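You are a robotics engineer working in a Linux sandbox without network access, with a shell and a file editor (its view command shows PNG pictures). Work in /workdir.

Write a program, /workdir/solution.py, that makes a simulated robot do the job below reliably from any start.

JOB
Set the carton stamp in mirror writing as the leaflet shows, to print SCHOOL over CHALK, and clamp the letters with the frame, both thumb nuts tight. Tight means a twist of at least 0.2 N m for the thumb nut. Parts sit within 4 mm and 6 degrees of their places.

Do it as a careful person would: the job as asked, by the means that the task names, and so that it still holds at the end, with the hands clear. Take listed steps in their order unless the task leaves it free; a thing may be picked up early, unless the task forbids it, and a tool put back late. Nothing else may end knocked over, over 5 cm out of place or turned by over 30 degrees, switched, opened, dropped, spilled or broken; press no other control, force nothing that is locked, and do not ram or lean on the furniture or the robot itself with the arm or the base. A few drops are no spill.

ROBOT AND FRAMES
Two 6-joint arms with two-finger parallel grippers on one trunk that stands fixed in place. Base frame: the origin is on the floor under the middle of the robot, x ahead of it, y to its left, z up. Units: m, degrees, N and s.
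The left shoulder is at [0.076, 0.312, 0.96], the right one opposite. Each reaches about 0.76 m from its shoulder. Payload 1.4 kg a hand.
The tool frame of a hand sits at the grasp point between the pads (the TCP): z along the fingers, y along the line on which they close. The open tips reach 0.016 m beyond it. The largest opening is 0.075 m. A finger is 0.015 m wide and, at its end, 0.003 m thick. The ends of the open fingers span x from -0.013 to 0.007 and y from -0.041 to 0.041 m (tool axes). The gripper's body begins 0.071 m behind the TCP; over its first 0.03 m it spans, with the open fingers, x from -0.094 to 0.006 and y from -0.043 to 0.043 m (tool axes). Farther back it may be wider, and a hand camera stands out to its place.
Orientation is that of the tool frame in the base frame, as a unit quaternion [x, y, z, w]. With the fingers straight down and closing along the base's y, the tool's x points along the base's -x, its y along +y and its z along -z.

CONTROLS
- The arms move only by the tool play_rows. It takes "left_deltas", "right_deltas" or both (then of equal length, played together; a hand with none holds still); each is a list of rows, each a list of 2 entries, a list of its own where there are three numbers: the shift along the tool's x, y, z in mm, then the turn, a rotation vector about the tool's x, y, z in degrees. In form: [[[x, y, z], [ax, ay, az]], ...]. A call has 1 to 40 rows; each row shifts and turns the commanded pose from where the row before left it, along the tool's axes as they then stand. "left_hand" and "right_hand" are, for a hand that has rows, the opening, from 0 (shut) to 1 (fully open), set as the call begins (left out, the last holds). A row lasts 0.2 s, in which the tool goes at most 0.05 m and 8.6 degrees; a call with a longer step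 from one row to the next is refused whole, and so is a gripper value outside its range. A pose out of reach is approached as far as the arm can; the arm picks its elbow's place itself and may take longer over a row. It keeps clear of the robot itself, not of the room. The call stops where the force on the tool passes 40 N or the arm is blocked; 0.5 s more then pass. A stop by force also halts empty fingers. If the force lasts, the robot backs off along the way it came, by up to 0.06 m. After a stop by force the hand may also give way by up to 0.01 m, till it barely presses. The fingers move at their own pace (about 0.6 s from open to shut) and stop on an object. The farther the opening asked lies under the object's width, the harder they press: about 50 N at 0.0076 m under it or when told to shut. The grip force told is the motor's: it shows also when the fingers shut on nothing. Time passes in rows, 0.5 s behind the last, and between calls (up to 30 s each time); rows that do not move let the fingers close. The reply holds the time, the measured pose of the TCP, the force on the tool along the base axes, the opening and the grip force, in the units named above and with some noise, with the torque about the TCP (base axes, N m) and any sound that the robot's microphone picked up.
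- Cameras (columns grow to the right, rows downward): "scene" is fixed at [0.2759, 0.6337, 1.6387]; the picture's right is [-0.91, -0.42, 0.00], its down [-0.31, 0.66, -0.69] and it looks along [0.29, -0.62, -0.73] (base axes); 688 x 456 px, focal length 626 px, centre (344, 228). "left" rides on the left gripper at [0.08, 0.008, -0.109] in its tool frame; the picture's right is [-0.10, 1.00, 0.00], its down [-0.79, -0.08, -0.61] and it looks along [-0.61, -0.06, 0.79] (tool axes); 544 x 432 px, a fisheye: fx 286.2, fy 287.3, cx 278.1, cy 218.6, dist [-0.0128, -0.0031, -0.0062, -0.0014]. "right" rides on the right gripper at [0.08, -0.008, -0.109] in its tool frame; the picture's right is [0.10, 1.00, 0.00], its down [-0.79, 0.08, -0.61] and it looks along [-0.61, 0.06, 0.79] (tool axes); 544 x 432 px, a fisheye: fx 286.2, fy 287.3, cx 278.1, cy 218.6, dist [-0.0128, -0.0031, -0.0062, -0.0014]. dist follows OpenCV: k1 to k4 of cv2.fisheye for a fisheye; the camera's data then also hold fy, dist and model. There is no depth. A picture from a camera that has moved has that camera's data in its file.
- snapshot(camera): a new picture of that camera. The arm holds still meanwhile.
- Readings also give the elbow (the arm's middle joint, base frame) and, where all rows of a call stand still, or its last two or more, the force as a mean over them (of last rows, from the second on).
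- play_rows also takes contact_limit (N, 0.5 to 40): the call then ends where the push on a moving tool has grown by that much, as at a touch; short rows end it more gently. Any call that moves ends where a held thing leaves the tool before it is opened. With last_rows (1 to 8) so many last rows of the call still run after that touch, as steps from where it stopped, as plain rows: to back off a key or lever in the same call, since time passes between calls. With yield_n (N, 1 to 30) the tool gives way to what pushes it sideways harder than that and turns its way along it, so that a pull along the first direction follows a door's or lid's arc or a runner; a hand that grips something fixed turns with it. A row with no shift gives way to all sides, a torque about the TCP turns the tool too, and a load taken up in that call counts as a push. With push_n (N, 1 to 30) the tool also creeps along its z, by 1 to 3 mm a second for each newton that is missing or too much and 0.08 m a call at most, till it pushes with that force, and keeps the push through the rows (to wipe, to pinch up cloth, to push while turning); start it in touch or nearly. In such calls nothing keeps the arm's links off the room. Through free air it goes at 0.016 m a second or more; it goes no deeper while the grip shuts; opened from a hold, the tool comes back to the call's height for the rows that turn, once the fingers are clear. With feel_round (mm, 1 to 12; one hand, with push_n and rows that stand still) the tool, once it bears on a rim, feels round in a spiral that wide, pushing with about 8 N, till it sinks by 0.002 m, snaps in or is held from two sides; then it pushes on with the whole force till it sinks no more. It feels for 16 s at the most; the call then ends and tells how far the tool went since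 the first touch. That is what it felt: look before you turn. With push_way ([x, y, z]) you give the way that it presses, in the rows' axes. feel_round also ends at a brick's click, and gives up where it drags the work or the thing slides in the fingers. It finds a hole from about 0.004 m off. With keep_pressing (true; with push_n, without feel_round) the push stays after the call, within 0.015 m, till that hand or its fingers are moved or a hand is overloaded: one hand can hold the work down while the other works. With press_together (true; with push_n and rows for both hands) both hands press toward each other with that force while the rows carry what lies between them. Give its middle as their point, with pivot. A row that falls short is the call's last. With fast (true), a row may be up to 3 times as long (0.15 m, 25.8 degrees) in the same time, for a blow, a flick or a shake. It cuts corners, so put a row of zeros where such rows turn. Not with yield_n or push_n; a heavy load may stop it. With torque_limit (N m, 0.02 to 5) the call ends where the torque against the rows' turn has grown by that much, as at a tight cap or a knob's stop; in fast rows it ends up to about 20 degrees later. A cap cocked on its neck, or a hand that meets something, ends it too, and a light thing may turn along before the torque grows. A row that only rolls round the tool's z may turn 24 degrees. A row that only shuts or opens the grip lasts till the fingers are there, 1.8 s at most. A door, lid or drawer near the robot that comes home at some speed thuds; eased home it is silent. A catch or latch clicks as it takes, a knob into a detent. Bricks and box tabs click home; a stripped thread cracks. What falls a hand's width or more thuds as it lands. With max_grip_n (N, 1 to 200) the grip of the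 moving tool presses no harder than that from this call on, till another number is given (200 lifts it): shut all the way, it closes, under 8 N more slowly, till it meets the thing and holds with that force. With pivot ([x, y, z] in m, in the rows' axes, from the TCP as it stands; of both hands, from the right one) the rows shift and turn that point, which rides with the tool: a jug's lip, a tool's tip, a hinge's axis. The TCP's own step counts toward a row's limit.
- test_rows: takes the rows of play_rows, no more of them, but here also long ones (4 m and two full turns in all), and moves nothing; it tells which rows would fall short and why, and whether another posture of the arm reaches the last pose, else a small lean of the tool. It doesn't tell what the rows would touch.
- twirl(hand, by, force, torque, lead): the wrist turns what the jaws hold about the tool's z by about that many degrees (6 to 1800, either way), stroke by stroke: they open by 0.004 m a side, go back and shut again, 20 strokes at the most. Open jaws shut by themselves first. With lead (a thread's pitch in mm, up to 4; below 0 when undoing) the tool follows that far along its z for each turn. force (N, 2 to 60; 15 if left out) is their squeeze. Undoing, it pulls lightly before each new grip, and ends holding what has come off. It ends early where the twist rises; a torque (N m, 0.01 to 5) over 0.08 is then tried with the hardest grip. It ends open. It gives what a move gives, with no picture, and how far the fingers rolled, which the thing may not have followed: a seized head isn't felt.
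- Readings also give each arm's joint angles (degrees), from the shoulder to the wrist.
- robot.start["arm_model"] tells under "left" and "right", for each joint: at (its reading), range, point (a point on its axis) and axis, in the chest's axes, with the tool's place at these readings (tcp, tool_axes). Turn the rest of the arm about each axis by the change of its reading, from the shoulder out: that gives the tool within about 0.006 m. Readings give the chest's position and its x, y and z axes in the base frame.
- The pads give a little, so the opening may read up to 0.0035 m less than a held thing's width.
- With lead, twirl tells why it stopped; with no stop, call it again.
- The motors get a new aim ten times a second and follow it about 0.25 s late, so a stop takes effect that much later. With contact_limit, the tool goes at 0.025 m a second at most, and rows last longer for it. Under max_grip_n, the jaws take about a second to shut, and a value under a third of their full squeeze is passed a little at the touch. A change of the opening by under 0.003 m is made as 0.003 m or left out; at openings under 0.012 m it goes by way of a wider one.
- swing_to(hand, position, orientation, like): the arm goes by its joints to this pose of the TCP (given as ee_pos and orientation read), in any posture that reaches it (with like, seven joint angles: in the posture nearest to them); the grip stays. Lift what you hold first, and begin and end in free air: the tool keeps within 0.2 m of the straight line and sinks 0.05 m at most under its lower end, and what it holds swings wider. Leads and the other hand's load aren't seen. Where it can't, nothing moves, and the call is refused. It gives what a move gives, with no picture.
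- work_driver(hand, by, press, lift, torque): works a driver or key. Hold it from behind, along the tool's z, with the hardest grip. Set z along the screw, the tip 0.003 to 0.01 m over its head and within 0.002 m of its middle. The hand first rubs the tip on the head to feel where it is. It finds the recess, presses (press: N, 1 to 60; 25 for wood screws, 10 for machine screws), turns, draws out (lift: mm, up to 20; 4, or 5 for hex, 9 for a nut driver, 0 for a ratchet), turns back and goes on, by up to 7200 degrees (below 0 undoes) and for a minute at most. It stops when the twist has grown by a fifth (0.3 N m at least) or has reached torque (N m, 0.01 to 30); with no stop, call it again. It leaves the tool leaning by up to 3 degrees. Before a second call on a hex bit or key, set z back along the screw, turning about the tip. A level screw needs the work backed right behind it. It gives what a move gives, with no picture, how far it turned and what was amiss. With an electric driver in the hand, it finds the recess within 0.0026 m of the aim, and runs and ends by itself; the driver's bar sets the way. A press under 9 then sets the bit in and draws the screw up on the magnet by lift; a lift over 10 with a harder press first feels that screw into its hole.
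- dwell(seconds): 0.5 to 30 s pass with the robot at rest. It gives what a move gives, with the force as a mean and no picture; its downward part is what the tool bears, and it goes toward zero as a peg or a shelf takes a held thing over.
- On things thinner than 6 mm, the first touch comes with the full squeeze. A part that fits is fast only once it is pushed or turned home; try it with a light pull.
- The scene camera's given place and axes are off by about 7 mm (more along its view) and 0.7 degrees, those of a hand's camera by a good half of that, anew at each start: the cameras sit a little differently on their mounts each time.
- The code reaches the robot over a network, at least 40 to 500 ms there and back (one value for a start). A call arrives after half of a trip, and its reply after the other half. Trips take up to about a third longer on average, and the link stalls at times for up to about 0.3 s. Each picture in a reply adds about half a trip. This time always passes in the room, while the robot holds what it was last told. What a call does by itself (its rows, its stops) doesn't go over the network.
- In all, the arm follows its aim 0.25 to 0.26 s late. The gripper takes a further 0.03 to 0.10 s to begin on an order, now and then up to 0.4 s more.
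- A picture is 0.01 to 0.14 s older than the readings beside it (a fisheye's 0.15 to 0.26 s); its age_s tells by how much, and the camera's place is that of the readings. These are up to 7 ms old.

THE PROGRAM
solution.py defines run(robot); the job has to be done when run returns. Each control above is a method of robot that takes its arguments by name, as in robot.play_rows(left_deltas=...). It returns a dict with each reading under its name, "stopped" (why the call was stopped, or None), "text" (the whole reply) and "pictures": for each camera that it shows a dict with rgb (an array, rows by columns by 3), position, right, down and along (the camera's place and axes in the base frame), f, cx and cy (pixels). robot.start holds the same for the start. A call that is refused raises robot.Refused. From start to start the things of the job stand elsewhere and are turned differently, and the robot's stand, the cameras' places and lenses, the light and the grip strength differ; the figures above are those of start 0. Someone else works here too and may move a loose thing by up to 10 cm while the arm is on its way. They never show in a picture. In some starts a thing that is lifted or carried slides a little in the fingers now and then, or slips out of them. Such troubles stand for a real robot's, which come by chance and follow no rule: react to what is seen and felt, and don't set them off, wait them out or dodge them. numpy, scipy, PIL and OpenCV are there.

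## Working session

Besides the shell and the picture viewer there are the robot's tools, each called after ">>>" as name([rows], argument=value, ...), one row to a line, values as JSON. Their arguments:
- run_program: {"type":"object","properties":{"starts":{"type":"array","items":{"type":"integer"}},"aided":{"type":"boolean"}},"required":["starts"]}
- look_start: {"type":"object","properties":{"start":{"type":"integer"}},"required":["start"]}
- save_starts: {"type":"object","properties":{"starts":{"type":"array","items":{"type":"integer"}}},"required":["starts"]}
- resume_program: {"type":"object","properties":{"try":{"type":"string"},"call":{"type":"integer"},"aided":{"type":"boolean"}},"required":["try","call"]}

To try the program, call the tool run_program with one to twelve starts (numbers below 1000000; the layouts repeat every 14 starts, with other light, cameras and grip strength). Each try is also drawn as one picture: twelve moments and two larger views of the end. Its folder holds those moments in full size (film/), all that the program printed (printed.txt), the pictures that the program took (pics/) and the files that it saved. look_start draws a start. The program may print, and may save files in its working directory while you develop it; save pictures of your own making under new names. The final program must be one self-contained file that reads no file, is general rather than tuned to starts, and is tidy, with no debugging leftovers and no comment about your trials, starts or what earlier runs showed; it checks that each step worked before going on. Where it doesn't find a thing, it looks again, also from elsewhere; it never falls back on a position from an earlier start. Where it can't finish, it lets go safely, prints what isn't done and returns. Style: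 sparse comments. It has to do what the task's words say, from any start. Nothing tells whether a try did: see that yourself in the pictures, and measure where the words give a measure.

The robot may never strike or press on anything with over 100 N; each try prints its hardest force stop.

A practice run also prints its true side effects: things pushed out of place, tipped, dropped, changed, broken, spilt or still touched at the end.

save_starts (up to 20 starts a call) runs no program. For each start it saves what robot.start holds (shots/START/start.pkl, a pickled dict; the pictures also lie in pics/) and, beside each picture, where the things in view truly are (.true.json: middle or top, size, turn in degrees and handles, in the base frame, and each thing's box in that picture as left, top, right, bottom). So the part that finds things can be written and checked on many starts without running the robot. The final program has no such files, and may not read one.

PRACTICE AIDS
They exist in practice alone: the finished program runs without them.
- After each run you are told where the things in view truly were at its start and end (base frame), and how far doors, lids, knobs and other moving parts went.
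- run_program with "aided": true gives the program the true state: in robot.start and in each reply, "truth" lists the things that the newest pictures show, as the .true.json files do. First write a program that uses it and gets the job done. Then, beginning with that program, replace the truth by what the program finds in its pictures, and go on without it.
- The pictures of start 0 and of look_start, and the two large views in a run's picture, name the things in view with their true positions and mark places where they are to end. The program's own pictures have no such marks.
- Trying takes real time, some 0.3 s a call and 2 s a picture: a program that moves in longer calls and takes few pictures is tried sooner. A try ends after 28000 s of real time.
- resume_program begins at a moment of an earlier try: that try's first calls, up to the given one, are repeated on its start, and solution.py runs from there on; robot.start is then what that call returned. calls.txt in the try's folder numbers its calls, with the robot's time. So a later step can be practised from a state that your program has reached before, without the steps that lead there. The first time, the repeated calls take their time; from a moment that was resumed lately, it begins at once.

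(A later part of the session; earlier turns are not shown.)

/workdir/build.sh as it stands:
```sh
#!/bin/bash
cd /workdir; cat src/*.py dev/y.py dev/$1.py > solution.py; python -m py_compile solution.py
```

```bash
cd /workdir && cat src/i_hands.py src/j_job.py
```

```text
# ---------------------------------------------------------------- picking and putting

FEELERS = np.vstack([np.zeros((3, 2)), circle(1.3 * MM, 5), circle(2.6 * MM, 8)])
PITCH = 0.0202
LEANS = np.array([10, 13, 16, 19, 22, 25])
HEEL = shift(-0.016)


def entries(kind, place):
    """The poses in which a part may go in, and their prices; blocks lean on their near heel, as the hand can't reach the holder upright."""
    if kind == NUT:
        return twins(NUT, place), np.zeros(24)
    return np.array([place @ HEEL @ turn(1, -lean * DEG) @ inverse(HEEL) for lean in LEANS]), ((LEANS - 10) / 11) ** 2


class Hands(Bench):
    def look_at_held(self, arm):
        """Finds how the thing lies in the fingers; returns the view."""
        view, thing = self.look(arm), arm.held
        pinch, tries = apply(view.hand.pose, -PINCH[:3, 3]), []
        for sizes in ((2, 0.7, 2, 1, 5, 1), (5, 0.7, 5, 1.5, 14, 1.5)):
            tries.append(refit([view], Thing(thing.kind, view.hand.pose @ arm.grip), self.others(thing), spread_of(*sizes, frame=view.hand.pose), pinch, 1500))
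            if tries[-1].match > 0.6:
                break
        seen = max(tries, key=lambda t: t.evidence)
        self.note('held', seen, twist_between(arm.grip, inverse(view.hand.pose) @ seen.pose), view.match)  # DEV
        if seen.match > 0.33:
            thing.pose, arm.grip = seen.pose, inverse(view.hand.pose) @ seen.pose
        return view

    def check_room(self, view, point):
        """Gives up the approach if the picture shows that something has come near the point."""
        known = list(self.things)

        def credible(thing):
            if plain(thing):
                return True
            thing.kind = STRANGER
            return (thing.match > 0.55 and thing.evidence > 11 and length((thing.centre - point)[:2]) < 0.06
                    and all(length(t.centre - thing.centre) > 0.02 for t in known))

        self.discover([view], 0.7, point, 0.075, credible)
        if any(t not in known for t in self.things):
            raise Mishap('something has been moved')

    def confirm(self, view, thing):
        """Corrects the pose of a thing that is about to be taken."""
        seen = refit([view], Thing(thing.kind, thing.pose), self.others(thing), spread_of(4, 4, 1, 1.5, 1.5, 5))
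        change = twist_between(thing.pose, seen.pose)
        self.note('pick', seen, change, view.match, *(read_glyph([view], seen, self.others(thing))[list(GLYPHS).index(thing.kind)] * 10 if thing.kind in GLYPHS else []))  # DEV
        if seen.match < 0.42 or misread([view], seen, self.others(thing)):
            self.lose(thing)
            self.discover([view], 0.7, seen.centre)
            raise Mishap(f'the {thing.kind} is not where it was')
        thing.pose = seen.pose
        if length(change[:3]) > 8 * MM or length(change[3:]) > 12 * DEG and thing.kind != NUT:
            raise Mishap(f'the {thing.kind} has shifted')

    def lose(self, thing):
        self.things, self.done = ([t for t in things if t is not thing] for things in (self.things, self.done))
        self.losses.append(thing.centre)

    def pick(self, thing, step, play=PLAY):
        arm, thing.pose = self.arms[step.side], step.start
        closing = (thing.pose @ step.grasp)[:3, 1]
        self.hover(arm, shift(*unit(UP - closing[2] * closing) * HOVER[2, 3]) @ thing.pose @ step.grasp, step.width + play)
        view = self.look(arm)
        self.confirm(view, thing)
        self.check_room(view, thing.centre)
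        self.check(arm, arm.settle(thing.pose @ step.grasp, most=10 * MM))
        self.check(arm, arm.shut())
        self.note('shut', arm.opening * 1e3, twist_between(thing.pose @ step.grasp, arm.pose))  # DEV
        if not step.width - 4.5 * MM < arm.opening < step.width + 7 * MM:
            arm.open(step.width + play)
            self.lose(thing)
            raise Mishap(f'the fingers missed the {thing.kind}')
        arm.held, arm.grip = thing, inverse(step.hold)
        return arm

    def lift(self, arm):
        self.check(arm, arm.move(line(arm.pose, within_reach(arm.side, HOVER @ arm.pose), 0.012), shake=False, rest=2))

    def release(self, arm, play=PLAY):
        arm.held.pose = arm.pose @ arm.grip
        arm.held = None
        arm.open(arm.opening + play)
        self.lift(arm)

    def feel_down(self, arm, seat, force, enough):
        """Presses the held thing lightly down, feeling round about, till it has sunk to its seat."""
        spots, trim, before = list(FEELERS), np.zeros(2), np.inf
        while True:
            stalled = (arm.pose @ arm.grip - seat)[2, 3] > max(enough, before - 2 * MM)
            if stalled:
                self.look_at_held(arm)
            goal, off = seat @ inverse(arm.grip), twist_between(seat, arm.pose @ arm.grip)
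            self.note('feel', off)  # DEV
            if stalled:
                trim = np.clip(trim + 0.6 * (spots.pop(0) - off[:2]), -4 * MM, 4 * MM)
            if off[2] < enough or not spots:
                return
            before = min(before, off[2])
            rub = [shift(*point + trim + spots[0], off[2]) @ goal for point in circle(MM, 8)]
            self.check(arm, arm.move(rub + [shift(*trim + spots[0], off[2]) @ goal], push=-force * UP, jitter=0.7))

    def set_down(self, arm, pose, level):
        def hand(height):
            return shift(z=level + height - Thing(arm.held.kind, pose).lowest) @ pose @ inverse(arm.grip)

        self.hover(arm, hand(0.035))
        self.check_room(self.look_at_held(arm), pose[:3, 3])
        for force, enough in ((0.4, 4 * MM), (1.2, 4 * MM), (2, 8 * MM)):
            self.check(arm, arm.move(line(arm.pose, hand(0), 0.012), push=-force * UP))
            self.note('down', twist_between(hand(0), arm.pose))  # DEV
            if arm.pose[2, 3] < hand(enough)[2, 3]:
                self.release(arm)
                return
        self.things.append(Thing(STRANGER, shift(*pose[:2, 3], level), SHAPES['letter']))
        raise Mishap('the place is not empty')

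    def put(self, arm, pose):
        """Sets the held thing down on the board, and looks how it has come to lie."""
        thing = arm.held
        self.set_down(arm, pose, BOARD_Z)
        view = self.look(arm)
        self.things.remove(thing)
        seen = identify([view], thing.centre, [BOARD_Z], self.others(), False)
        if plain(seen) or seen.kind == thing.kind and seen.match > 0.6:
            self.add(seen)
        elif not self.inspect(thing.centre * (1, 1, 0) + (BOARD_Z + 0.012) * UP):
            self.losses.append(thing.centre)

    def put_aside(self, arm):
        """Frees the hand at the handiest empty place."""
        thing, ground = arm.held, self.ground(arm.held)
        if thing is self.frame:
            rests = twins(FRAME, self.station.pose @ ON_RESTS)
            self.set_down(arm, max(rests, key=lambda pose: pose[:3, 0] @ (arm.pose @ arm.grip)[:3, 0]), REST_Z)
            return
        attitude = rigid((arm.pose @ arm.grip)[:3, :3], (0, 0, 0))
        attitudes = [attitude] + [np.eye(4)] * int(tilt_of(attitude) < 60 * DEG)
        poses = np.array([shift(*spot - Thing(thing.kind, a).lowest * UP) @ turn(2, yaw) @ a
                          for spot in free_spots(self.station, ground) for yaw in np.arange(0, 360, 20) * DEG for a in attitudes])
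        costs = strain(arm.side, poses @ inverse(arm.grip), ground, arm.opening + PLAY) + 2 * (1 - poses[:, 2, 2])
        self.put(arm, poses[np.argmin(costs)])

    def slot(self, x, number):
        return self.station.pose @ shift(x, (number - 2.5) * PITCH, FLOOR_Z)

    def stud_top(self, end):
        return self.station.pose @ shift(0, end * STUD_Y, STUD_Z - 5 * MM)

    def plan_aside(self, thing):
        """A transfer to a place on the board from which the thing can be brought to the holder later."""
        goals = entries(thing.kind, self.stud_top(0) if thing.kind == NUT else self.slot(ROW_X, 2.5))
        return plan(thing, *goals, self.station, self.ground(thing), direct=False)

    def fetch(self, kind, place):
        """Gets a thing of that kind into a hand that can bring it to the place; returns the arm and the pose to go in with."""
        for _ in range(10):
            if not any(t.kind in (kind, UNREAD if kind != NUT else kind) for t in self.loose):
                self.search(everywhere=True)
            options = [t for t in self.loose if t.kind == kind] or [t for t in self.loose if t.kind == UNREAD and kind != NUT]
            options.sort(key=lambda t: length(t.centre - place[:3, 3]))
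            in_the_way = [t for option in options for t in self.loose if t.kind in PARTS and 0 < length(t.centre - option.centre) < 0.07]
            for thing in options + in_the_way:
                step = plan(thing, *entries(kind, place), self.station, self.ground(thing)) if thing.kind == kind else self.plan_aside(thing)
                if step:
                    break
            else:
                for thing in options:
                    self.lose(thing)
                raise Mishap(f'there is no {kind} that a hand can take')
            self.note('plan', thing, step.side, step.last, step.cost)  # DEV
            arm = self.pick(thing, step)
            if step.last:
                return arm, step.target
            self.put(arm, step.target)
        raise Mishap(f'the {kind} keeps eluding the hand')


# ---------------------------------------------------------------- the job

NUT_SEAT = RIM_Z + 0.0077
TIGHT = 0.45  # N m as read, of which the joints' friction takes up to 0.15


def in_place(thing, place):
    offs = [twist_between(place, pose) for pose in twins(thing.kind, thing.pose)]
    return any(abs(off[:3]).max() < 3.8 * MM and length(off[3:]) < 5.5 * DEG for off in offs)


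class Job(Hands):
    def vacancies(self):
        return [(kind, x, number) for x, row in ROWS for number, kind in enumerate(row) if not self.block_at(x, number)]

    def block_at(self, x, number):
        return next((t for t in self.done if length(t.pose[:3, 3] - self.slot(x, number)[:3, 3]) < MM), None)

    def on_stud(self, end):
        axis = apply(self.station.pose, (0, end * STUD_Y, 0))
        return next((t for t in self.things if t.kind == NUT and length((t.centre - axis)[:2]) < 3.5 * MM and tilt_of(t.pose) < 15 * DEG), None)

    def tidy(self):
        """Finds what is lacking, and fetches out what lies loose on the holder or would be shut off behind it."""
        for thing in self.loose:
            if thing.kind == STRANGER and thing in self.things:
                self.things.remove(thing)
                if not self.inspect(thing.centre):
                    self.things.append(Thing('letter', thing.pose))
        if self.losses or not self.done:
            self.search()
        for kind, x, number in self.vacancies():
            place = self.slot(x, number)
            block = next((t for t in self.loose if t.kind == kind and in_place(t, place)), None)
            if block is None:
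                break
            block.pose = place
            self.done.append(block)
        places = {thing: apply(inverse(self.station.pose), thing.centre) for thing in self.loose if thing not in (self.on_stud(1), self.on_stud(-1))}
        for thing, (x, y, z) in sorted(places.items(), key=lambda item: -item[1][1] - 3 * item[1][2]):
            if abs(y) < 0.13 and (z > FLOOR_Z or x > 0.05 and thing.kind in (*PARTS, UNREAD) and not self.done):
                step = self.plan_aside(thing)
                if step:
                    self.put(self.pick(thing, step), step.target)

    def set_block(self, kind, x, number):
        if self.block_at(x, number):
            return
        place = self.slot(x, number)
        arm, leaning = self.fetch(kind, place)
        block, planned = arm.held, arm.grip

        def hand(x, y, z):
            return shift(x * MM, y * MM, z * MM) @ leaning @ inverse(arm.grip)

        self.hover(arm, hand(5, 7, 42))
        self.look_at_held(arm)
        slide = twist_between(inverse(planned), inverse(arm.grip))
        if abs(slide[1]) > 5 * MM or abs(slide[2]) > 7 * MM or length(slide[3:]) > 15 * DEG:
            raise Mishap(f'the {kind} has slid in the fingers')
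        self.check(arm, arm.settle(hand(6, 5, 9), most=10 * MM))
        if number == 5:
            self.check(arm, arm.move([hand(6, 0, 9)], push=(0, -0.6, 0)))
            self.check(arm, arm.move([hand(6, 0, 4), hand(6, 0, 0)], push=(0, -0.5, -1)))
        else:
            self.check(arm, arm.move([hand(6, 5, 4), hand(6, 5, 0)], shake=False, push=(0, 0, -1)))
            self.check(arm, arm.move([hand(3, 4, 0), hand(0, 3, 0)], shake=False, push=(-0.8, 0, -1.2)))
        self.check(arm, arm.move([hand(0, 0, 0)] * 2, push=(-1, -0.8 * (number < 5), -1.2)))
        self.note('home', twist_between(leaning @ HEEL, arm.pose @ arm.grip @ HEEL))  # DEV
        self.release(arm, 10 * MM)
        block.pose = place
        if not self.sits(block, place, [self.look(arm)]):
            self.lose(block)
            raise Mishap(f'the {kind} does not sit in its place')
        self.done.append(block)

    def sits(self, thing, place, views):
        seen = refit(views, Thing(thing.kind, place), self.others(thing), spread_of(1.5, 2, 1.5, 3, 3, 2))
        self.note('sits', seen, twist_between(place, seen.pose), *[v.match for v in views], *(read_glyph(views, seen, self.others(thing))[list(GLYPHS).index(thing.kind)] * 10 if thing.kind in GLYPHS else []))  # DEV
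        return seen.match > 0.42 and in_place(seen, place) and not misread(views, seen, self.others(thing))

    def proofread(self):
        """Checks every letter; one that is amiss comes out again, with those that follow it."""
        views = self.close_ups(apply(self.station.pose, 0.826 * UP), 2, 0.06)
        for x, row in ROWS:
            blocks = [self.block_at(x, number) for number in range(len(row))]
            amiss = [not any(self.sits(block, block.pose, [view]) for view in views) for block in blocks]
            if any(amiss):
                first = amiss.index(True)
                self.done = [t for t in self.done if t not in blocks[first:]]
                for block in itertools.compress(blocks, amiss):
                    self.lose(block)

    def lay_frame(self):
        frame, seat = self.frame, self.station.pose @ shift(-0.5 * MM, 0, RIM_Z)
        if frame not in self.things:
            self.find_frame()
        if not in_place(frame, seat):
            self.carry_frame(frame, seat)
        frame.pose = seat
        if not (self.sits(frame, seat, [self.look(self.busy)]) or self.sits(frame, seat, self.close_ups(frame.centre, 2))):
            self.lose(frame)
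            raise Mishap('the frame does not sit on the holder')
        self.done.append(frame)

    def carry_frame(self, frame, seat):
        step = plan_frame(frame, seat, self.ground(frame))
        if step is None:
            raise Mishap('no hand can take the frame')
        self.note('plan', frame, step.side, tilt_of(step.target) / DEG, step.cost)  # DEV
        arm = self.pick(frame, step, 2 * PLAY)
        low = 0.052 * np.sin(tilt_of(step.target))

        def hand(height):
            return shift(z=height + low) @ step.target @ inverse(arm.grip)

        self.hover(arm, hand(0.045))
        for _ in range(2):
            self.look_at_held(arm)
            self.check(arm, arm.settle(hand(0.032), most=10 * MM))
        self.feel_down(arm, step.target, 2, 2.5 * MM + low)
        self.release(arm)

    def start_nut(self, top):
        arm, target = self.fetch(NUT, top)
        nut = arm.held

        def hand(height):
            return shift(z=height * MM) @ target @ inverse(arm.grip)

        self.hover(arm, hand(30))
        for _ in range(3):
            for height in (16, 10):
                self.look_at_held(arm)
                self.check(arm, arm.settle(hand(height), most=10 * MM))
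            self.check(arm, arm.move([hand(4)]))
            self.feel_down(arm, target, 2.5, 2 * MM)
            self.look_at_held(arm)
            if nut.pose[2, 3] < target[2, 3] + 2.2 * MM:
                self.release(arm, 0.02)
                return nut
        raise Mishap('the nut does not go on its stud')

    def fit_nut(self, end, slow=False):
        top = self.stud_top(end)
        nut = self.on_stud(end) or self.start_nut(top)
        if nut not in self.done:
            nut.pose = top.copy()
            self.done.append(nut)
        self.screw_down(nut, slow)

    def follow_nut(self, nut, view):
        """Finds how high a nut stands on its stud."""
        seen = refit([view], Thing(NUT, nut.pose), self.others(nut), spread_of(0.7, 0.7, 3, 1.5, 1.5, 0), search=300)
        self.note('nut', seen, (seen.pose[2, 3] - NUT_SEAT) * 1e3, twist_between(nut.pose, seen.pose), view.match)  # DEV
        if seen.match < 0.4 or length((seen.centre - nut.centre)[:2]) > 3.5 * MM:
            self.lose(nut)
            raise Mishap('the nut is not on its stud')
        nut.pose = shift(*nut.pose[:2, 3], max(seen.pose[2, 3], NUT_SEAT))

    def screw_down(self, nut, slow):
        """Turns the nut stroke by stroke till it meets the frame, then slowly till it is tight."""
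        choice = plan_strokes(nut.pose[:3, 3] * (1, 1, 0) + (NUT_SEAT + 4 * MM) * UP, self.ground(nut))
        if choice is None:
            raise Mishap('no hand can turn the nut')
        arm, arc = self.arms[choice[0]], choice[1]
        self.note('arc', arm.side, len(arc), np.arccos(-arc[0, 2, 2]) / DEG)  # DEV
        self.hover(arm, HOVER @ arc[0], NUT_OPENING)
        self.follow_nut(nut, self.look(arm))
        for stroke in range(10 * 45 // len(arc)):
            poses = shift(z=nut.pose[2, 3] - NUT_SEAT) @ arc
            self.check(arm, arm.settle(poses[0], most=12 * MM))
            self.check(arm, arm.shut())
            width = arm.opening
            if not NUT_WIDTH - 4 * MM < width < NUT_WIDTH + 2.5 * MM:
                arm.open(NUT_OPENING)
                raise Mishap('the fingers missed the nut')
            if slow:
                tight = self.tighten(arm, poses)
            else:
                tight, slow = False, bool(arm.move(poses[1:], shake=False, torque_limit=0.25))
            reached = np.argmin([length(twist_between(pose, arm.pose)[3:]) for pose in poses])
            self.note('stroke', stroke, width * 1e3, reached, arm.twist, slow, twist_between(poses[reached], arm.pose))  # DEV
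            arm.open(NUT_OPENING)
            if tight:
                self.lift(arm)
                self.follow_nut(nut, self.look(arm))
                if nut.pose[2, 3] > NUT_SEAT + 2.5 * MM:
                    raise Mishap('the nut is stuck above the frame')
                return
            self.check(arm, arm.move(shift(z=8 * MM) @ poses[reached::-1], shake=False))
            nut.pose[2, 3] = max(NUT_SEAT, nut.pose[2, 3] - reached / 45 * MM)
            if stroke % 4 == 3:
                self.follow_nut(nut, self.look(arm))
        raise Mishap('the nut does not get tight')

    def tighten(self, arm, poses):
        twists = []
        for pose in [p for pair in zip(poses, poses[1:]) for p in line(*pair, angle=4.5 * DEG)]:
            self.check(arm, arm.move([pose], shake=False, rest=2))
            twists.append(arm.twist)
            if twists[-1] > TIGHT:
                break
        self.note('tighten', *twists)  # DEV
        return twists[-1] > TIGHT

    def recover(self):
        """Gets the busy hand clear and empty."""
        arm = self.busy
        if arm is None:
            return
        if arm.held and arm.opening < 0.012:
            arm.held.pose = arm.pose @ arm.grip
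            self.lose(arm.held)
            arm.held = None
        if not arm.held and arm.opening < 0.03:
            arm.open(0.04)
        with contextlib.suppress(Mishap):
            self.lift(arm)
        if arm.held:
            self.put_aside(arm)

    def attempt(self, step, *arguments):
        for left in range(8, -1, -1):
            try:
                if left < 8:
                    self.recover()
                self.tidy()
                return step(*arguments)
            except Mishap as mishap:
                self.note('MISHAP', str(mishap))  # DEV
                if not left:
                    raise

    def work(self):
        self.find_station()
        self.survey(self.calibrate())
        self.finish()  # DEV
    def finish(self):  # DEV
        for _ in range(3):
            for vacancy in self.vacancies():
                self.attempt(self.set_block, *vacancy)
            self.attempt(self.proofread)
            if not self.vacancies():
                break
        else:
            raise Mishap('the letters do not stay in their places')
        self.attempt(self.lay_frame)
        for end, slow in ((1, False), (-1, False), (1, True)):
            self.attempt(self.fit_nut, end, slow)

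    def undone(self):
        letters = [f'setting the {kind}' for kind, *_ in self.vacancies()]
        return letters + ['laying the frame on'] * (self.frame not in self.done) + ['tightening the thumb nuts']

    def leave(self):
        for _ in range(4):
            with contextlib.suppress(Mishap):
                self.recover()
                self.park()


def run(robot):
    job = Job(robot)
    try:
        job.work()
    except Mishap as mishap:
        print(f'Gave up: {mishap}. Not done: {", ".join(job.undone())}.')
    job.leave()
```

```bash
cd /workdir && ./build.sh full && wc -l solution.py && free -m && df -h . | tail -1 && du -sh runs
```

```text
1935 solution.py
               total        used        free      shared  buff/cache   available
Mem:            3984         319        3441          13         449        3664
Swap:              0           0           0
/dev/vda        252G  3.6G   78G   5% /
1.8G	runs
```

>>> run_program(starts=[33,35,28,29,34,36,40,41])

```text
start 33: the program ran to its end; ended at 2315 s after 821 calls; force stops 0; side effects: none; picture: runs/031_start33/film.png
truly, at the start (base frame, m): letter s block middle [0.49, -0.166, 0.766], turned -111.0 degrees; letter c block middle [0.588, 0.259, 0.766], turned 97.0 degrees; letter h block middle [0.596, -0.053, 0.766], turned 115.0 degrees; letter o block middle [0.471, 0.173, 0.766], turned 60.0 degrees; letter o block middle [0.506, -0.278, 0.766], turned 155.0 degrees; letter l block middle [0.446, 0.281, 0.766], turned 71.0 degrees; letter c block middle [0.534, 0.269, 0.766], turned -177.0 degrees; letter h block middle [0.377, -0.267, 0.766], turned -38.0 degrees; letter a block middle [0.422, -0.398, 0.755], turned 25.0 degrees; letter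 l block middle [0.368, 0.364, 0.75], turned 69.0 degrees; letter k block middle [0.543, 0.366, 0.75], turned -130.0 degrees; blank block middle [0.351, 0.237, 0.764], turned 64.0 degrees; clamp frame middle [0.37, -0.02, 0.771], turned -90.0 degrees; thumb nut middle [0.537, 0.173, 0.758], turned 120.0 degrees; thumb nut middle [0.576, -0.333, 0.758], turned 156.0 degrees; letter e block middle [0.44, -0.26, 0.766], turned -90.0 degrees
truly, at the end (base frame, m): letter s block middle [0.53, -0.07, 0.812], turned -91.0 degrees; letter c block middle [0.53, -0.05, 0.812], turned -91.0 degrees; letter h block middle [0.479, -0.049, 0.812], turned 89.0 degrees; letter o block middle [0.531, -0.01, 0.812], turned -91.0 degrees; letter o block middle [0.531, 0.009, 0.812], turned -91.0 degrees; letter l block middle [0.531, 0.029, 0.812], turned -91.0 degrees; letter c block middle [0.479, -0.069, 0.812], turned -91.0 degrees; letter h block middle [0.53, -0.03, 0.812], turned 89.0 degrees; letter a block middle [0.479, -0.029, 0.812], turned -91.0 degrees; letter l block middle [0.479, -0.01, 0.812], turned -91.0 degrees; letter k block middle [0.48, 0.01, 0.812], turned -91.0 degrees; blank block middle [0.48, 0.03, 0.81], turned -91.0 degrees; clamp frame middle [0.504, -0.021, 0.807], turned -91.0 degrees; thumb nut middle [0.506, 0.081, 0.818], turned 50.0 degrees; thumb nut middle [0.504, -0.121, 0.818], turned -163.0 degrees; letter e block middle [0.44, -0.26, 0.766], turned -90.0 degrees
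1826 c638 #166 MISHAP the right arm stopped: stopped in row 6 (right hand): the held thing left the tool; the commanded pose is now the measured one
finished 2315.1 821 189 3789

start 35: the program ran to its end; ended at 2240 s after 904 calls; force stops 0; side effects: none; picture: runs/031_start35/film.png
truly, at the start (base frame, m): letter s block middle [0.708, -0.237, 0.766], turned 99.0 degrees; letter c block middle [0.673, 0.152, 0.766], turned 118.0 degrees; letter h block middle [0.707, -0.29, 0.766], turned 36.0 degrees; letter o block middle [0.65, 0.097, 0.766], turned 39.0 degrees; letter o block middle [0.499, -0.318, 0.766], turned 69.0 degrees; letter l block middle [0.493, 0.063, 0.766], turned -159.0 degrees; letter c block middle [0.476, 0.228, 0.766], turned -8.0 degrees; letter h block middle [0.48, -0.371, 0.766], turned 178.0 degrees; letter a block middle [0.432, -0.494, 0.755], turned -180.0 degrees; letter l block middle [0.547, 0.125, 0.766], turned 124.0 degrees; letter k block middle [0.589, 0.263, 0.754], turned 162.0 degrees; blank block middle [0.497, 0.126, 0.764], turned -177.0 degrees; clamp frame middle [0.47, -0.12, 0.771], turned -90.0 degrees; thumb nut middle [0.539, 0.071, 0.758], turned -160.0 degrees; thumb nut middle [0.489, -0.444, 0.758], turned 10.0 degrees; letter e block middle [0.54, -0.36, 0.766], turned -90.0 degrees
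truly, at the end (base frame, m): letter s block middle [0.63, -0.171, 0.812], turned -90.0 degrees; letter c block middle [0.63, -0.151, 0.812], turned -91.0 degrees; letter h block middle [0.631, -0.132, 0.812], turned 89.0 degrees; letter o block middle [0.631, -0.092, 0.812], turned 90.0 degrees; letter o block middle [0.631, -0.112, 0.812], turned 89.0 degrees; letter l block middle [0.631, -0.072, 0.812], turned -90.0 degrees; letter c block middle [0.579, -0.171, 0.812], turned -91.0 degrees; letter h block middle [0.579, -0.151, 0.812], turned -91.0 degrees; letter a block middle [0.579, -0.131, 0.812], turned -91.0 degrees; letter l block middle [0.58, -0.111, 0.812], turned -91.0 degrees; letter k block middle [0.58, -0.092, 0.812], turned -91.0 degrees; blank block middle [0.58, -0.072, 0.81], turned 89.0 degrees; clamp frame middle [0.605, -0.121, 0.807], turned -91.0 degrees; thumb nut middle [0.606, -0.019, 0.818], turned 130.0 degrees; thumb nut middle [0.604, -0.221, 0.818], turned -46.0 degrees; letter e block middle [0.54, -0.36, 0.766], turned -90.0 degrees
812 c308 #101 MISHAP the C is not where it was
1342 c518 #145 MISHAP the nut is not on its stud
finished 2239.7 904 180 3791

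start 28: the program ran to its end; ended at 1683 s after 645 calls; force stops 0; side effects: none; picture: runs/031_start28/film.png
truly, at the start (base frame, m): letter s block middle [0.649, -0.081, 0.766], turned -67.0 degrees; letter c block middle [0.529, 0.15, 0.766], turned 1.0 degrees; letter h block middle [0.565, -0.284, 0.766], turned -12.0 degrees; letter o block middle [0.504, 0.098, 0.766], turned -75.0 degrees; letter o block middle [0.652, -0.338, 0.766], turned -26.0 degrees; letter l block middle [0.591, 0.17, 0.766], turned 32.0 degrees; letter c block middle [0.476, 0.158, 0.766], turned -147.0 degrees; letter h block middle [0.42, -0.36, 0.766], turned -90.0 degrees; letter a block middle [0.446, -0.493, 0.755], turned -32.0 degrees; letter l block middle [0.525, 0.207, 0.766], turned -141.0 degrees; letter k block middle [0.423, 0.279, 0.755], turned -98.0 degrees; blank block middle [0.629, 0.049, 0.764], turned -92.0 degrees; clamp frame middle [0.42, -0.12, 0.771], turned -90.0 degrees; thumb nut middle [0.449, 0.064, 0.758], turned -157.0 degrees; thumb nut middle [0.584, -0.463, 0.758], turned 155.0 degrees; letter e block middle [0.49, -0.36, 0.766], turned -90.0 degrees
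truly, at the end (base frame, m): letter s block middle [0.58, -0.171, 0.812], turned -91.0 degrees; letter c block middle [0.58, -0.151, 0.812], turned -91.0 degrees; letter h block middle [0.581, -0.131, 0.812], turned 89.0 degrees; letter o block middle [0.582, -0.092, 0.812], turned -91.0 degrees; letter o block middle [0.581, -0.112, 0.812], turned 89.0 degrees; letter l block middle [0.582, -0.072, 0.812], turned -90.0 degrees; letter c block middle [0.529, -0.17, 0.812], turned -91.0 degrees; letter h block middle [0.529, -0.151, 0.812], turned 89.0 degrees; letter a block middle [0.529, -0.131, 0.812], turned -91.0 degrees; letter l block middle [0.529, -0.111, 0.812], turned -91.0 degrees; letter k block middle [0.53, -0.091, 0.812], turned -91.0 degrees; blank block middle [0.53, -0.071, 0.81], turned -91.0 degrees; clamp frame middle [0.555, -0.12, 0.807], turned -90.0 degrees; thumb nut middle [0.556, -0.019, 0.818], turned 127.0 degrees; thumb nut middle [0.554, -0.221, 0.818], turned 140.0 degrees; letter e block middle [0.49, -0.36, 0.766], turned -90.0 degrees
104 c35 #23 MISHAP the S is not where it was
finished 1683.1 645 109 2960

start 29: the program ran to its end; ended at 2372 s after 934 calls; force stops 0; side effects: none; picture: runs/031_start29/film.png
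truly, at the start (base frame, m): letter s block middle [0.641, -0.172, 0.766], turned -100.0 degrees; letter c block middle [0.466, 0.165, 0.766], turned 87.0 degrees; letter h block middle [0.587, -0.234, 0.766], turned 174.0 degrees; letter o block middle [0.561, 0.181, 0.766], turned 32.0 degrees; letter o block middle [0.47, -0.2, 0.766], turned -90.0 degrees; letter l block middle [0.465, 0.362, 0.755], turned 97.0 degrees; letter c block middle [0.547, 0.229, 0.766], turned -79.0 degrees; letter h block middle [0.648, -0.248, 0.766], turned 3.0 degrees; letter a block middle [0.602, -0.311, 0.766], turned -172.0 degrees; letter l block middle [0.496, 0.206, 0.766], turned -178.0 degrees; letter k block middle [0.592, 0.306, 0.766], turned -35.0 degrees; blank block middle [0.69, 0.245, 0.764], turned -37.0 degrees; clamp frame middle [0.47, -0.02, 0.771], turned -90.0 degrees; thumb nut middle [0.558, 0.343, 0.752], turned 175.0 degrees; thumb nut middle [0.51, -0.38, 0.752], turned -50.0 degrees; letter e block middle [0.54, -0.26, 0.766], turned -90.0 degrees
truly, at the end (base frame, m): letter s block middle [0.63, -0.071, 0.812], turned -91.0 degrees; letter c block middle [0.631, -0.051, 0.812], turned -91.0 degrees; letter h block middle [0.632, -0.031, 0.812], turned -91.0 degrees; letter o block middle [0.631, -0.011, 0.812], turned -91.0 degrees; letter o block middle [0.631, 0.009, 0.812], turned -91.0 degrees; letter l block middle [0.579, -0.011, 0.812], turned -90.0 degrees; letter c block middle [0.579, -0.071, 0.812], turned -91.0 degrees; letter h block middle [0.579, -0.051, 0.812], turned 89.0 degrees; letter a block middle [0.579, -0.031, 0.812], turned -91.0 degrees; letter l block middle [0.632, 0.029, 0.812], turned -91.0 degrees; letter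 k block middle [0.579, 0.009, 0.812], turned -90.0 degrees; blank block middle [0.58, 0.029, 0.81], turned -90.0 degrees; clamp frame middle [0.605, -0.021, 0.807], turned -90.0 degrees; thumb nut middle [0.606, 0.08, 0.818], turned -52.0 degrees; thumb nut middle [0.604, -0.122, 0.818], turned -32.0 degrees; letter e block middle [0.541, -0.261, 0.766], turned -84.0 degrees
200 c74 #34 MISHAP the S does not sit in its place
332 c125 #48 MISHAP the right arm stopped: something is in the way
443 c167 #57 MISHAP the C is not where it was
574 c220 #66 MISHAP the O does not sit in its place
682 c256 #77 MISHAP the O has slid in the fingers
772 c292 #86 MISHAP the O is not where it was
1850 c719 #159 MISHAP the left arm stopped: stopped in row 3 (left hand): the held thing left the tool; the commanded pose is now the measured one
finished 2372.0 934 177 4320

start 34: the program ran to its end; ended at 1923 s after 700 calls; force stops 0; side effects: none; picture: runs/031_start34/film.png
truly, at the start (base frame, m): letter s block middle [0.558, -0.319, 0.766], turned -74.0 degrees; letter c block middle [0.534, 0.207, 0.755], turned 1.0 degrees; letter h block middle [0.64, -0.339, 0.766], turned -35.0 degrees; letter o block middle [0.61, 0.054, 0.766], turned -162.0 degrees; letter o block middle [0.426, -0.416, 0.766], turned 126.0 degrees; letter l block middle [0.519, 0.157, 0.766], turned 165.0 degrees; letter c block middle [0.639, -0.008, 0.766], turned -89.0 degrees; letter h block middle [0.58, -0.409, 0.766], turned 127.0 degrees; letter a block middle [0.492, -0.514, 0.766], turned -34.0 degrees; letter l block middle [0.562, 0.137, 0.766], turned 166.0 degrees; letter k block middle [0.47, 0.136, 0.766], turned 24.0 degrees; blank block middle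 [0.644, 0.102, 0.764], turned 6.0 degrees; clamp frame middle [0.42, -0.17, 0.771], turned -90.0 degrees; thumb nut middle [0.42, 0.201, 0.747], turned -78.0 degrees; thumb nut middle [0.569, -0.466, 0.758], turned 18.0 degrees; carton stamp mount middle [0.555, -0.17, 0.787], turned -90.0 degrees
truly, at the end (base frame, m): letter s block middle [0.58, -0.221, 0.812], turned -91.0 degrees; letter c block middle [0.529, -0.22, 0.812], turned -91.0 degrees; letter h block middle [0.58, -0.181, 0.812], turned 89.0 degrees; letter o block middle [0.581, -0.161, 0.812], turned 89.0 degrees; letter o block middle [0.581, -0.142, 0.812], turned -91.0 degrees; letter l block middle [0.581, -0.121, 0.812], turned -90.0 degrees; letter c block middle [0.58, -0.201, 0.812], turned -91.0 degrees; letter h block middle [0.529, -0.2, 0.812], turned -91.0 degrees; letter a block middle [0.529, -0.18, 0.812], turned -91.0 degrees; letter l block middle [0.529, -0.161, 0.812], turned -91.0 degrees; letter k block middle [0.53, -0.141, 0.812], turned -91.0 degrees; blank block middle [0.53, -0.12, 0.81], turned -90.0 degrees; clamp frame middle [0.555, -0.171, 0.807], turned -90.0 degrees; thumb nut middle [0.556, -0.069, 0.818], turned -72.0 degrees; thumb nut middle [0.554, -0.271, 0.818], turned -22.0 degrees; letter e block middle [0.49, -0.41, 0.766], turned -90.0 degrees
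450 c159 #50 MISHAP something has been moved
830 c299 #77 MISHAP the K does not sit in its place
finished 1923.2 700 121 3297

start 36: the program ran to its end; ended at 1601 s after 689 calls; force stops 0; side effects: none; picture: runs/031_start36/film.png
truly, at the start (base frame, m): letter s block middle [0.645, -0.109, 0.766], turned -98.0 degrees; letter c block middle [0.532, 0.21, 0.766], turned -72.0 degrees; letter h block middle [0.616, -0.238, 0.766], turned -160.0 degrees; letter o block middle [0.441, 0.216, 0.766], turned 73.0 degrees; letter o block middle [0.536, -0.316, 0.766], turned -169.0 degrees; letter l block middle [0.507, 0.111, 0.766], turned -107.0 degrees; letter c block middle [0.561, 0.101, 0.766], turned -54.0 degrees; letter h block middle [0.435, -0.223, 0.766], turned -175.0 degrees; letter a block middle [0.452, -0.441, 0.76], turned -145.0 degrees; letter l block middle [0.629, 0.196, 0.766], turned -70.0 degrees; letter k block middle [0.398, 0.309, 0.75], turned 119.0 degrees; blank block middle [0.424, 0.104, 0.764], turned 122.0 degrees; clamp frame middle [0.42, -0.07, 0.771], turned -90.0 degrees; thumb nut middle [0.495, 0.275, 0.758], turned 4.0 degrees; thumb nut middle [0.519, -0.403, 0.758], turned -14.0 degrees; letter e block middle [0.49, -0.31, 0.766], turned -90.0 degrees
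truly, at the end (base frame, m): letter s block middle [0.581, -0.121, 0.812], turned -90.0 degrees; letter c block middle [0.581, -0.101, 0.812], turned -90.0 degrees; letter h block middle [0.581, -0.081, 0.812], turned -90.0 degrees; letter o block middle [0.582, -0.041, 0.812], turned -91.0 degrees; letter o block middle [0.581, -0.061, 0.812], turned -91.0 degrees; letter l block middle [0.582, -0.022, 0.812], turned -91.0 degrees; letter c block middle [0.529, -0.12, 0.812], turned -91.0 degrees; letter h block middle [0.529, -0.1, 0.812], turned -91.0 degrees; letter a block middle [0.529, -0.08, 0.812], turned -91.0 degrees; letter l block middle [0.53, -0.06, 0.812], turned -91.0 degrees; letter k block middle [0.53, -0.041, 0.812], turned -91.0 degrees; blank block middle [0.53, -0.021, 0.81], turned 89.0 degrees; clamp frame middle [0.556, -0.07, 0.807], turned -90.0 degrees; thumb nut middle [0.556, 0.031, 0.818], turned -21.0 degrees; thumb nut middle [0.554, -0.171, 0.818], turned -57.0 degrees; letter e block middle [0.49, -0.31, 0.766], turned -90.0 degrees
499 c216 #59 MISHAP the A is not where it was
finished 1600.6 689 115 2850

start 40: the program ran to its end; ended at 1729 s after 706 calls; force stops 0; side effects: none; picture: runs/031_start40/film.png
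truly, at the start (base frame, m): letter s block middle [0.606, -0.066, 0.766], turned 157.0 degrees; letter c block middle [0.518, 0.181, 0.766], turned 144.0 degrees; letter h block middle [0.546, -0.366, 0.766], turned -15.0 degrees; letter o block middle [0.6, 0.044, 0.766], turned 148.0 degrees; letter o block middle [0.597, -0.322, 0.766], turned 52.0 degrees; letter l block middle [0.573, 0.108, 0.766], turned 158.0 degrees; letter c block middle [0.593, 0.163, 0.766], turned -101.0 degrees; letter h block middle [0.355, -0.342, 0.766], turned -92.0 degrees; letter a block middle [0.474, -0.444, 0.766], turned -126.0 degrees; letter l block middle [0.362, 0.22, 0.766], turned 47.0 degrees; letter k block middle [0.469, 0.132, 0.766], turned 4.0 degrees; blank block middle [0.515, 0.246, 0.758], turned -47.0 degrees; clamp frame middle [0.37, -0.12, 0.771], turned -90.0 degrees; thumb nut middle [0.459, 0.244, 0.747], turned 124.0 degrees; thumb nut middle [0.287, -0.435, 0.752], turned -95.0 degrees; carton stamp mount middle [0.505, -0.12, 0.787], turned -90.0 degrees
truly, at the end (base frame, m): letter s block middle [0.53, -0.171, 0.812], turned -91.0 degrees; letter c block middle [0.479, -0.17, 0.812], turned -91.0 degrees; letter h block middle [0.53, -0.132, 0.812], turned 89.0 degrees; letter o block middle [0.531, -0.112, 0.812], turned 89.0 degrees; letter o block middle [0.531, -0.092, 0.812], turned 89.0 degrees; letter l block middle [0.531, -0.071, 0.812], turned -90.0 degrees; letter c block middle [0.53, -0.151, 0.812], turned -91.0 degrees; letter h block middle [0.479, -0.151, 0.812], turned -91.0 degrees; letter a block middle [0.479, -0.131, 0.812], turned -91.0 degrees; letter l block middle [0.479, -0.111, 0.812], turned -91.0 degrees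; letter k block middle [0.48, -0.091, 0.812], turned -91.0 degrees; blank block middle [0.48, -0.07, 0.81], turned -90.0 degrees; clamp frame middle [0.505, -0.121, 0.807], turned -90.0 degrees; thumb nut middle [0.506, -0.02, 0.818], turned 129.0 degrees; thumb nut middle [0.504, -0.221, 0.818], turned -118.0 degrees; letter e block middle [0.44, -0.36, 0.766], turned -90.0 degrees
finished 1729.2 706 132 3075

start 41: the program ran to its end; ended at 1711 s after 702 calls; force stops 0; side effects: none; picture: runs/031_start41/film.png
truly, at the start (base frame, m): letter s block middle [0.56, -0.35, 0.766], turned -90.0 degrees; letter c block middle [0.537, 0.141, 0.766], turned 151.0 degrees; letter h block middle [0.544, -0.427, 0.766], turned 157.0 degrees; letter o block middle [0.51, 0.042, 0.766], turned -132.0 degrees; letter o block middle [0.43, -0.319, 0.766], turned -136.0 degrees; letter l block middle [0.444, 0.23, 0.755], turned 90.0 degrees; letter c block middle [0.533, 0.095, 0.766], turned -96.0 degrees; letter h block middle [0.626, -0.367, 0.766], turned -166.0 degrees; letter a block middle [0.586, -0.499, 0.766], turned -89.0 degrees; letter l block middle [0.634, 0.062, 0.766], turned 158.0 degrees; letter k block middle [0.631, 0.002, 0.766], turned -42.0 degrees; blank block middle [0.505, 0.199, 0.758], turned -168.0 degrees; clamp frame middle [0.42, -0.17, 0.771], turned -90.0 degrees; thumb nut middle [0.404, 0.17, 0.758], turned 133.0 degrees; thumb nut middle [0.515, -0.559, 0.747], turned 156.0 degrees; letter e block middle [0.49, -0.41, 0.766], turned -90.0 degrees
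truly, at the end (base frame, m): letter s block middle [0.58, -0.221, 0.812], turned -90.0 degrees; letter c block middle [0.529, -0.22, 0.812], turned -90.0 degrees; letter h block middle [0.529, -0.201, 0.812], turned -90.0 degrees; letter o block middle [0.581, -0.162, 0.812], turned -91.0 degrees; letter o block middle [0.581, -0.142, 0.812], turned 89.0 degrees; letter l block middle [0.529, -0.161, 0.812], turned -90.0 degrees; letter c block middle [0.58, -0.201, 0.812], turned -90.0 degrees; letter h block middle [0.58, -0.181, 0.812], turned -91.0 degrees; letter a block middle [0.529, -0.181, 0.812], turned -90.0 degrees; letter l block middle [0.581, -0.121, 0.812], turned -90.0 degrees; letter k block middle [0.529, -0.141, 0.812], turned -90.0 degrees; blank block middle [0.529, -0.121, 0.81], turned 90.0 degrees; clamp frame middle [0.554, -0.17, 0.807], turned -90.0 degrees; thumb nut middle [0.556, -0.069, 0.818], turned 41.0 degrees; thumb nut middle [0.554, -0.271, 0.818], turned 21.0 degrees; letter e block middle [0.49, -0.41, 0.766], turned -90.0 degrees
155 c59 #29 MISHAP the C is not where it was
finished 1710.7 702 139 3286
```

```bash
cd /workdir && ls runs | tail -10 && cat dev/n.sh && grep -n MISHAP runs/031_start29/notes.txt && sed -n 30,140p runs/031_start29/notes.txt | cut -c1-170
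```

```text
030_start26
030_start27
031_start28
031_start29
031_start33
031_start34
031_start35
031_start36
031_start40
031_start41
#!/bin/bash
# n.sh run from to : notes between sim times
cut -c1-${4:-170} /workdir/runs/$1/notes.txt | awk -v a=$2 -v b=$3 '$1>=a && $1<=b'
41:200 c74 #34 MISHAP the S does not sit in its place
64:332 c125 #48 MISHAP the right arm stopped: something is in the way
84:443 c167 #57 MISHAP the C is not where it was
105:574 c220 #66 MISHAP the O does not sit in its place
118:682 c256 #77 MISHAP the O has slid in the fingers
132:772 c292 #86 MISHAP the O is not where it was
305:1850 c719 #159 MISHAP the left arm stopped: stopped in row 3 (left hand): the held thing left the tool; the commanded pose is now the measured one
139 c47 #29 pick S m0.71 e41 (36,-152,766) y-10 t1 [-0.1 -1.2 0.2 -0.5 -0.2 -0.0] 0.76 9.00 8.44
147 c50 #29 shut 18.90 [-0.1 -0.0 -0.5 0.1 -0.1 -0.2]
153 c53 #30 held S m0.56 e20 (-115,-282,804) y-40 t2 [2.7 0.3 -0.8 -0.6 2.3 -0.1] 0.81
158 c54 #30 down [-2.1 0.7 0.2 0.0 0.3 0.2]
162 c57 #31 found S m0.69 e36 (-117,-283,766) y-37 t1
162 c57 #31 plan S m0.69 e36 (-117,-283,766) y-37 t1 right True 0.66
170 c60 #32 pick S m0.76 e48 (-117,-283,765) y-40 t1 [-0.1 0.1 -0.2 0.5 0.3 -2.4] 0.70 9.17 8.80
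175 c62 #32 shut 24.90 [-0.6 -0.5 -0.1 -0.2 0.1 0.2]
182 c65 #33 held S m0.50 e13 (20,-48,849) y-1 t15 [-0.1 -0.0 0.4 0.4 1.0 1.1] 0.70
197 c71 #33 home [-3.7 -2.6 4.4 -0.1 0.7 -0.4]
200 c74 #34 sits S m0.69 e37 (19,-52,817) y-0 t2 [-7.2 -0.8 5.1 1.8 0.3 -0.0] 0.68 9.57 9.19
200 c74 #34 MISHAP the S does not sit in its place
215 c81 #37 inspect S m0.63 e89 (19,-53,817) y0 t1
215 c81 #37 found S m0.63 e89 (19,-53,817) y0 t1
226 c85 #38 pick S m0.58 e23 (19,-53,818) y1 t3 [0.6 -0.1 0.2 -0.4 -2.0 0.3] 0.71 8.00 7.71
231 c87 #38 shut 18.90 [-0.7 -0.5 0.5 -0.3 -0.0 -0.2]
238 c90 #39 held S m0.65 e25 (-71,-298,798) y-60 t9 [2.5 -0.2 -1.6 0.6 8.5 -0.9] 0.80
243 c91 #39 down [7.8 12.3 10.5 2.1 -1.0 1.6]
246 c92 #39 down [9.0 16.7 6.9 3.5 -1.4 1.9]
248 c93 #39 down [9.1 19.4 2.7 4.3 -2.2 1.7]
271 c102 #43 inspect0 S m0.60 e78 (-56,-278,766) y-60 t1
271 c102 #43 inspect S m0.71 e118 (-56,-278,766) y-60 t0
271 c102 #43 found S m0.71 e118 (-56,-278,766) y-60 t0
271 c102 #43 plan S m0.71 e118 (-56,-278,766) y-60 t0 right False 1.70
281 c105 #44 pick S m0.66 e32 (-55,-278,766) y-59 t1 [0.0 -0.1 0.8 -0.9 0.7 0.6] 0.85 9.43 8.92
287 c107 #44 shut 18.90 [0.6 0.7 1.6 0.1 -0.2 -0.0]
294 c110 #45 held S m0.58 e23 (-160,-286,798) y-19 t1 [-0.5 0.1 0.7 -0.0 -0.8 -0.3] 0.73
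298 c111 #45 down [-0.3 0.5 0.2 0.0 -0.1 0.0]
301 c114 #46 found S m0.71 e38 (-160,-285,765) y-20 t0
301 c114 #46 plan S m0.71 e38 (-160,-285,765) y-20 t0 right True 0.66
309 c117 #47 pick S m0.73 e42 (-161,-284,766) y-21 t1 [-0.3 1.3 0.2 1.0 -0.1 -1.0] 0.63 9.67 9.10
318 c120 #47 shut 24.90 [1.0 0.2 0.5 -0.1 -0.1 -0.1]
325 c123 #48 held S m0.53 e17 (21,-45,858) y-0 t16 [0.8 -0.1 -0.9 0.3 0.9 0.3] 0.74
332 c125 #48 miss [-2.5 -1.0 -9.7 -0.4 0.8 -0.0] [1.2 0.7 1.0 0.0 -0.3 -0.1]
332 c125 #48 MISHAP the right arm stopped: something is in the way
344 c129 #49 held S m0.64 e28 (-70,-299,799) y-120 t1 [-0.5 0.2 0.3 -0.1 -1.5 0.1] 0.81
348 c130 #49 down [0.2 0.3 0.9 0.0 -0.0 -0.0]
352 c133 #50 found S m0.75 e44 (-70,-300,766) y-120 t0
352 c133 #50 plan S m0.75 e44 (-70,-300,766) y-120 t0 right True 0.66
358 c136 #51 pick S m0.75 e44 (-70,-299,766) y-120 t1 [0.0 0.0 0.3 -0.3 -0.8 -0.4] 0.85 9.75 9.32
364 c138 #51 shut 24.90 [0.4 0.2 0.1 0.2 -0.1 0.1]
374 c141 #52 held S m0.50 e13 (21,-49,858) y-1 t16 [0.5 -0.1 -0.8 0.3 1.5 0.7] 0.73
386 c146 #52 home [1.0 -0.7 -1.5 -0.2 0.1 -0.2]
390 c149 #53 sits S m0.74 e40 (26,-49,811) y-0 t2 [-0.1 2.0 -0.7 1.5 -0.3 -0.3] 0.71 9.63 9.42
390 c149 #53 STEP set_block C 0.03 1
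390 c149 #53 plan C m0.67 e129 (-139,186,766) y178 t2 left False 2.06
404 c153 #54 pick C m0.75 e42 (-139,185,765) y178 t0 [-0.4 -0.3 -0.9 1.4 0.2 0.1] 0.76 9.60 4.81
412 c156 #54 shut 25.20 [-0.2 0.1 -1.1 0.0 0.1 0.0]
422 c159 #55 held C m0.49 e12 (-158,164,802) y-40 t1 [-0.8 0.0 -2.0 -0.1 -0.4 -0.0] 0.70
426 c160 #55 down [-0.6 0.7 0.7 -0.1 0.0 -0.3]
429 c163 #56 found C m0.65 e30 (-160,165,765) y-41 t1
429 c163 #56 plan C m0.65 e30 (-160,165,765) y-41 t1 right True 1.05
443 c167 #57 pick C m0.14 e-30 (-152,175,766) y-45 t0 [8.4 9.8 1.1 -0.7 0.6 -3.8] 0.65 2.98 1.88
443 c167 #57 found C m0.74 e40 (-103,150,765) y-34 t1
443 c167 #57 MISHAP the C is not where it was
446 c168 #57 plan C m0.74 e40 (-103,150,765) y-34 t1 right True 1.13
452 c171 #58 pick C m0.74 e40 (-104,150,765) y-33 t1 [-0.9 0.0 0.3 0.2 0.4 0.4] 0.68 9.61 4.36
457 c173 #58 shut 24.90 [0.4 0.4 0.3 -0.1 -0.2 0.2]
464 c176 #59 held C m0.47 e9 (28,-24,864) y-1 t19 [0.6 -0.1 -0.9 0.3 -2.5 0.6] 0.76
476 c181 #59 home [1.5 -0.8 0.0 0.2 -0.1 -0.2]
479 c184 #60 sits C m0.71 e30 (26,-30,812) y-0 t1 [0.0 0.2 -0.0 0.6 -0.8 -0.1] 0.73 9.72 4.83
479 c184 #60 STEP set_block H 0.03 2
479 c184 #60 plan H m0.71 e118 (-18,-214,766) y83 t1 right True 1.06
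490 c187 #61 pick H m0.76 e47 (-18,-215,766) y-97 t0 [-0.1 -1.1 0.1 -1.5 0.4 -0.5] 0.73 9.68 9.69
498 c190 #61 shut 24.90 [-0.7 0.0 -1.0 -0.0 0.0 -0.2]
507 c193 #62 held H m0.43 e6 (21,-5,860) y-0 t19 [-0.9 0.2 -0.3 -0.2 0.3 0.2] 0.75
522 c199 #62 home [1.4 -1.4 0.2 -0.3 -0.2 -0.3]
525 c202 #63 sits H m0.68 e29 (26,-10,812) y-1 t1 [-0.0 0.7 0.4 0.6 -0.5 -0.6] 0.76 9.74 9.74
525 c202 #63 STEP set_block O 0.03 3
525 c202 #63 plan O m0.66 e98 (-44,202,766) y122 t1 left True 1.61
540 c206 #64 pick O m0.72 e39 (-43,202,765) y122 t1 [0.0 1.0 -0.4 1.8 0.2 -0.2] 0.71 9.34 9.34
545 c208 #64 shut 24.90 [-0.6 0.7 1.0 0.0 -0.0 -0.1]
556 c211 #65 held O m0.53 e15 (27,18,856) y0 t22 [0.0 -0.0 0.7 0.0 -0.9 -0.7] 0.71
571 c217 #65 home [-1.2 -1.4 1.5 -0.2 -0.3 -0.2]
574 c220 #66 sits O m0.58 e25 (25,15,812) y-1 t2 [-1.3 4.6 0.9 -1.2 1.1 -1.2] 0.69 8.47 8.47
574 c220 #66 MISHAP the O does not sit in its place
595 c228 #69 inspect O m0.70 e99 (25,14,812) y180 t1
595 c228 #69 found O m0.70 e99 (25,14,812) y180 t1
609 c232 #70 pick O m0.53 e18 (25,15,812) y179 t0 [-0.2 0.6 0.3 0.1 0.8 -0.4] 0.62 0.00 0.00
617 c235 #70 shut 25.80 [-0.7 0.5 2.0 -0.2 0.4 -0.2]
628 c238 #71 held O m0.57 e20 (-154,174,794) y-41 t3 [-3.8 -0.0 10.3 0.0 2.5 0.4] 0.52
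632 c239 #71 down [-0.3 2.2 0.5 0.7 -0.1 -0.1]
655 c248 #75 inspect O m0.71 e115 (-159,168,766) y-43 t1
655 c248 #75 found O m0.71 e115 (-159,168,766) y-43 t1
655 c248 #75 plan O m0.71 e115 (-159,168,766) y-43 t1 left True 1.61
665 c251 #76 pick O m0.70 e37 (-159,168,765) y138 t1 [0.6 0.4 -0.3 1.1 -0.1 0.4] 0.62 9.03 9.03
671 c253 #76 shut 24.90 [-0.7 -0.1 -1.5 0.1 0.2 0.0]
682 c256 #77 held O m0.48 e10 (24,16,854) y-2 t27 [2.1 -0.6 -1.7 0.9 15.2 0.7] 0.74
682 c256 #77 MISHAP the O has slid in the fingers
693 c260 #78 held O m0.54 e16 (-6,162,801) y80 t0 [-2.5 0.3 3.0 -0.5 -0.6 -0.6] 0.46
697 c261 #78 down [-0.7 -0.7 0.3 -0.1 -0.0 0.1]
715 c270 #82 inspect O m0.65 e95 (-11,166,766) y-101 t1
715 c270 #82 found O m0.65 e95 (-11,166,766) y-101 t1
715 c270 #82 plan O m0.65 e95 (-11,166,766) y-101 t1 left True 1.61
722 c273 #83 pick O m0.71 e39 (-11,166,766) y79 t1 [-0.3 0.2 -0.1 0.3 -0.0 -0.1] 0.67 9.48 9.48
731 c276 #83 shut 24.90 [0.7 -0.5 1.1 -0.1 -0.2 0.2]
740 c279 #84 held O m0.50 e13 (24,16,856) y0 t22 [0.6 0.0 2.2 -0.3 1.2 -0.2] 0.73
754 c285 #84 home [-0.8 -1.9 2.1 -0.1 -0.1 -0.3]
758 c288 #85 sits O m0.62 e28 (26,11,812) y1 t1 [0.1 1.1 -0.0 -0.4 -1.0 0.9] 0.73 8.88 8.89
758 c288 #85 STEP set_block O 0.03 4
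758 c288 #85 plan O m0.68 e144 (-135,-180,766) y179 t1 right True 1.66
772 c292 #86 pick O m0.25 e-17 (-132,-178,766) y-8 t2 [3.2 2.9 0.5 0.9 0.5 -7.3] 0.70 -1.92 -1.91
772 c292 #86 MISHAP the O is not where it was
791 c299 #89 inspect letter m0.72 e75 (-132,-163,761) y-12 t89
791 c299 #89 found tipped block m0.72 e75 (-132,-163,761) y-12 t89
791 c299 #89 plan tipped block m0.72 e75 (-132,-163,761) y-12 t89 right False 3.37
806 c302 #90 pick tipped block m0.75 e20 (-132,-165,761) y-12 t89 [0.0 0.1 -0.2 0.5 0.2 0.1] 0.75
812 c304 #90 shut 24.90 [0.7 0.5 1.7 0.0 -0.0 -0.1]
818 c307 #91 held tipped block m0.62 e12 (-160,-288,795) y-1 t86 [2.1 0.0 -0.2 0.3 -3.7 0.9] 0.83
822 c308 #91 down [1.2 1.3 3.1 0.1 -0.1 -0.1]
841 c317 #95 inspect blank m0.71 e61 (-159,-283,761) y-178 t90
```

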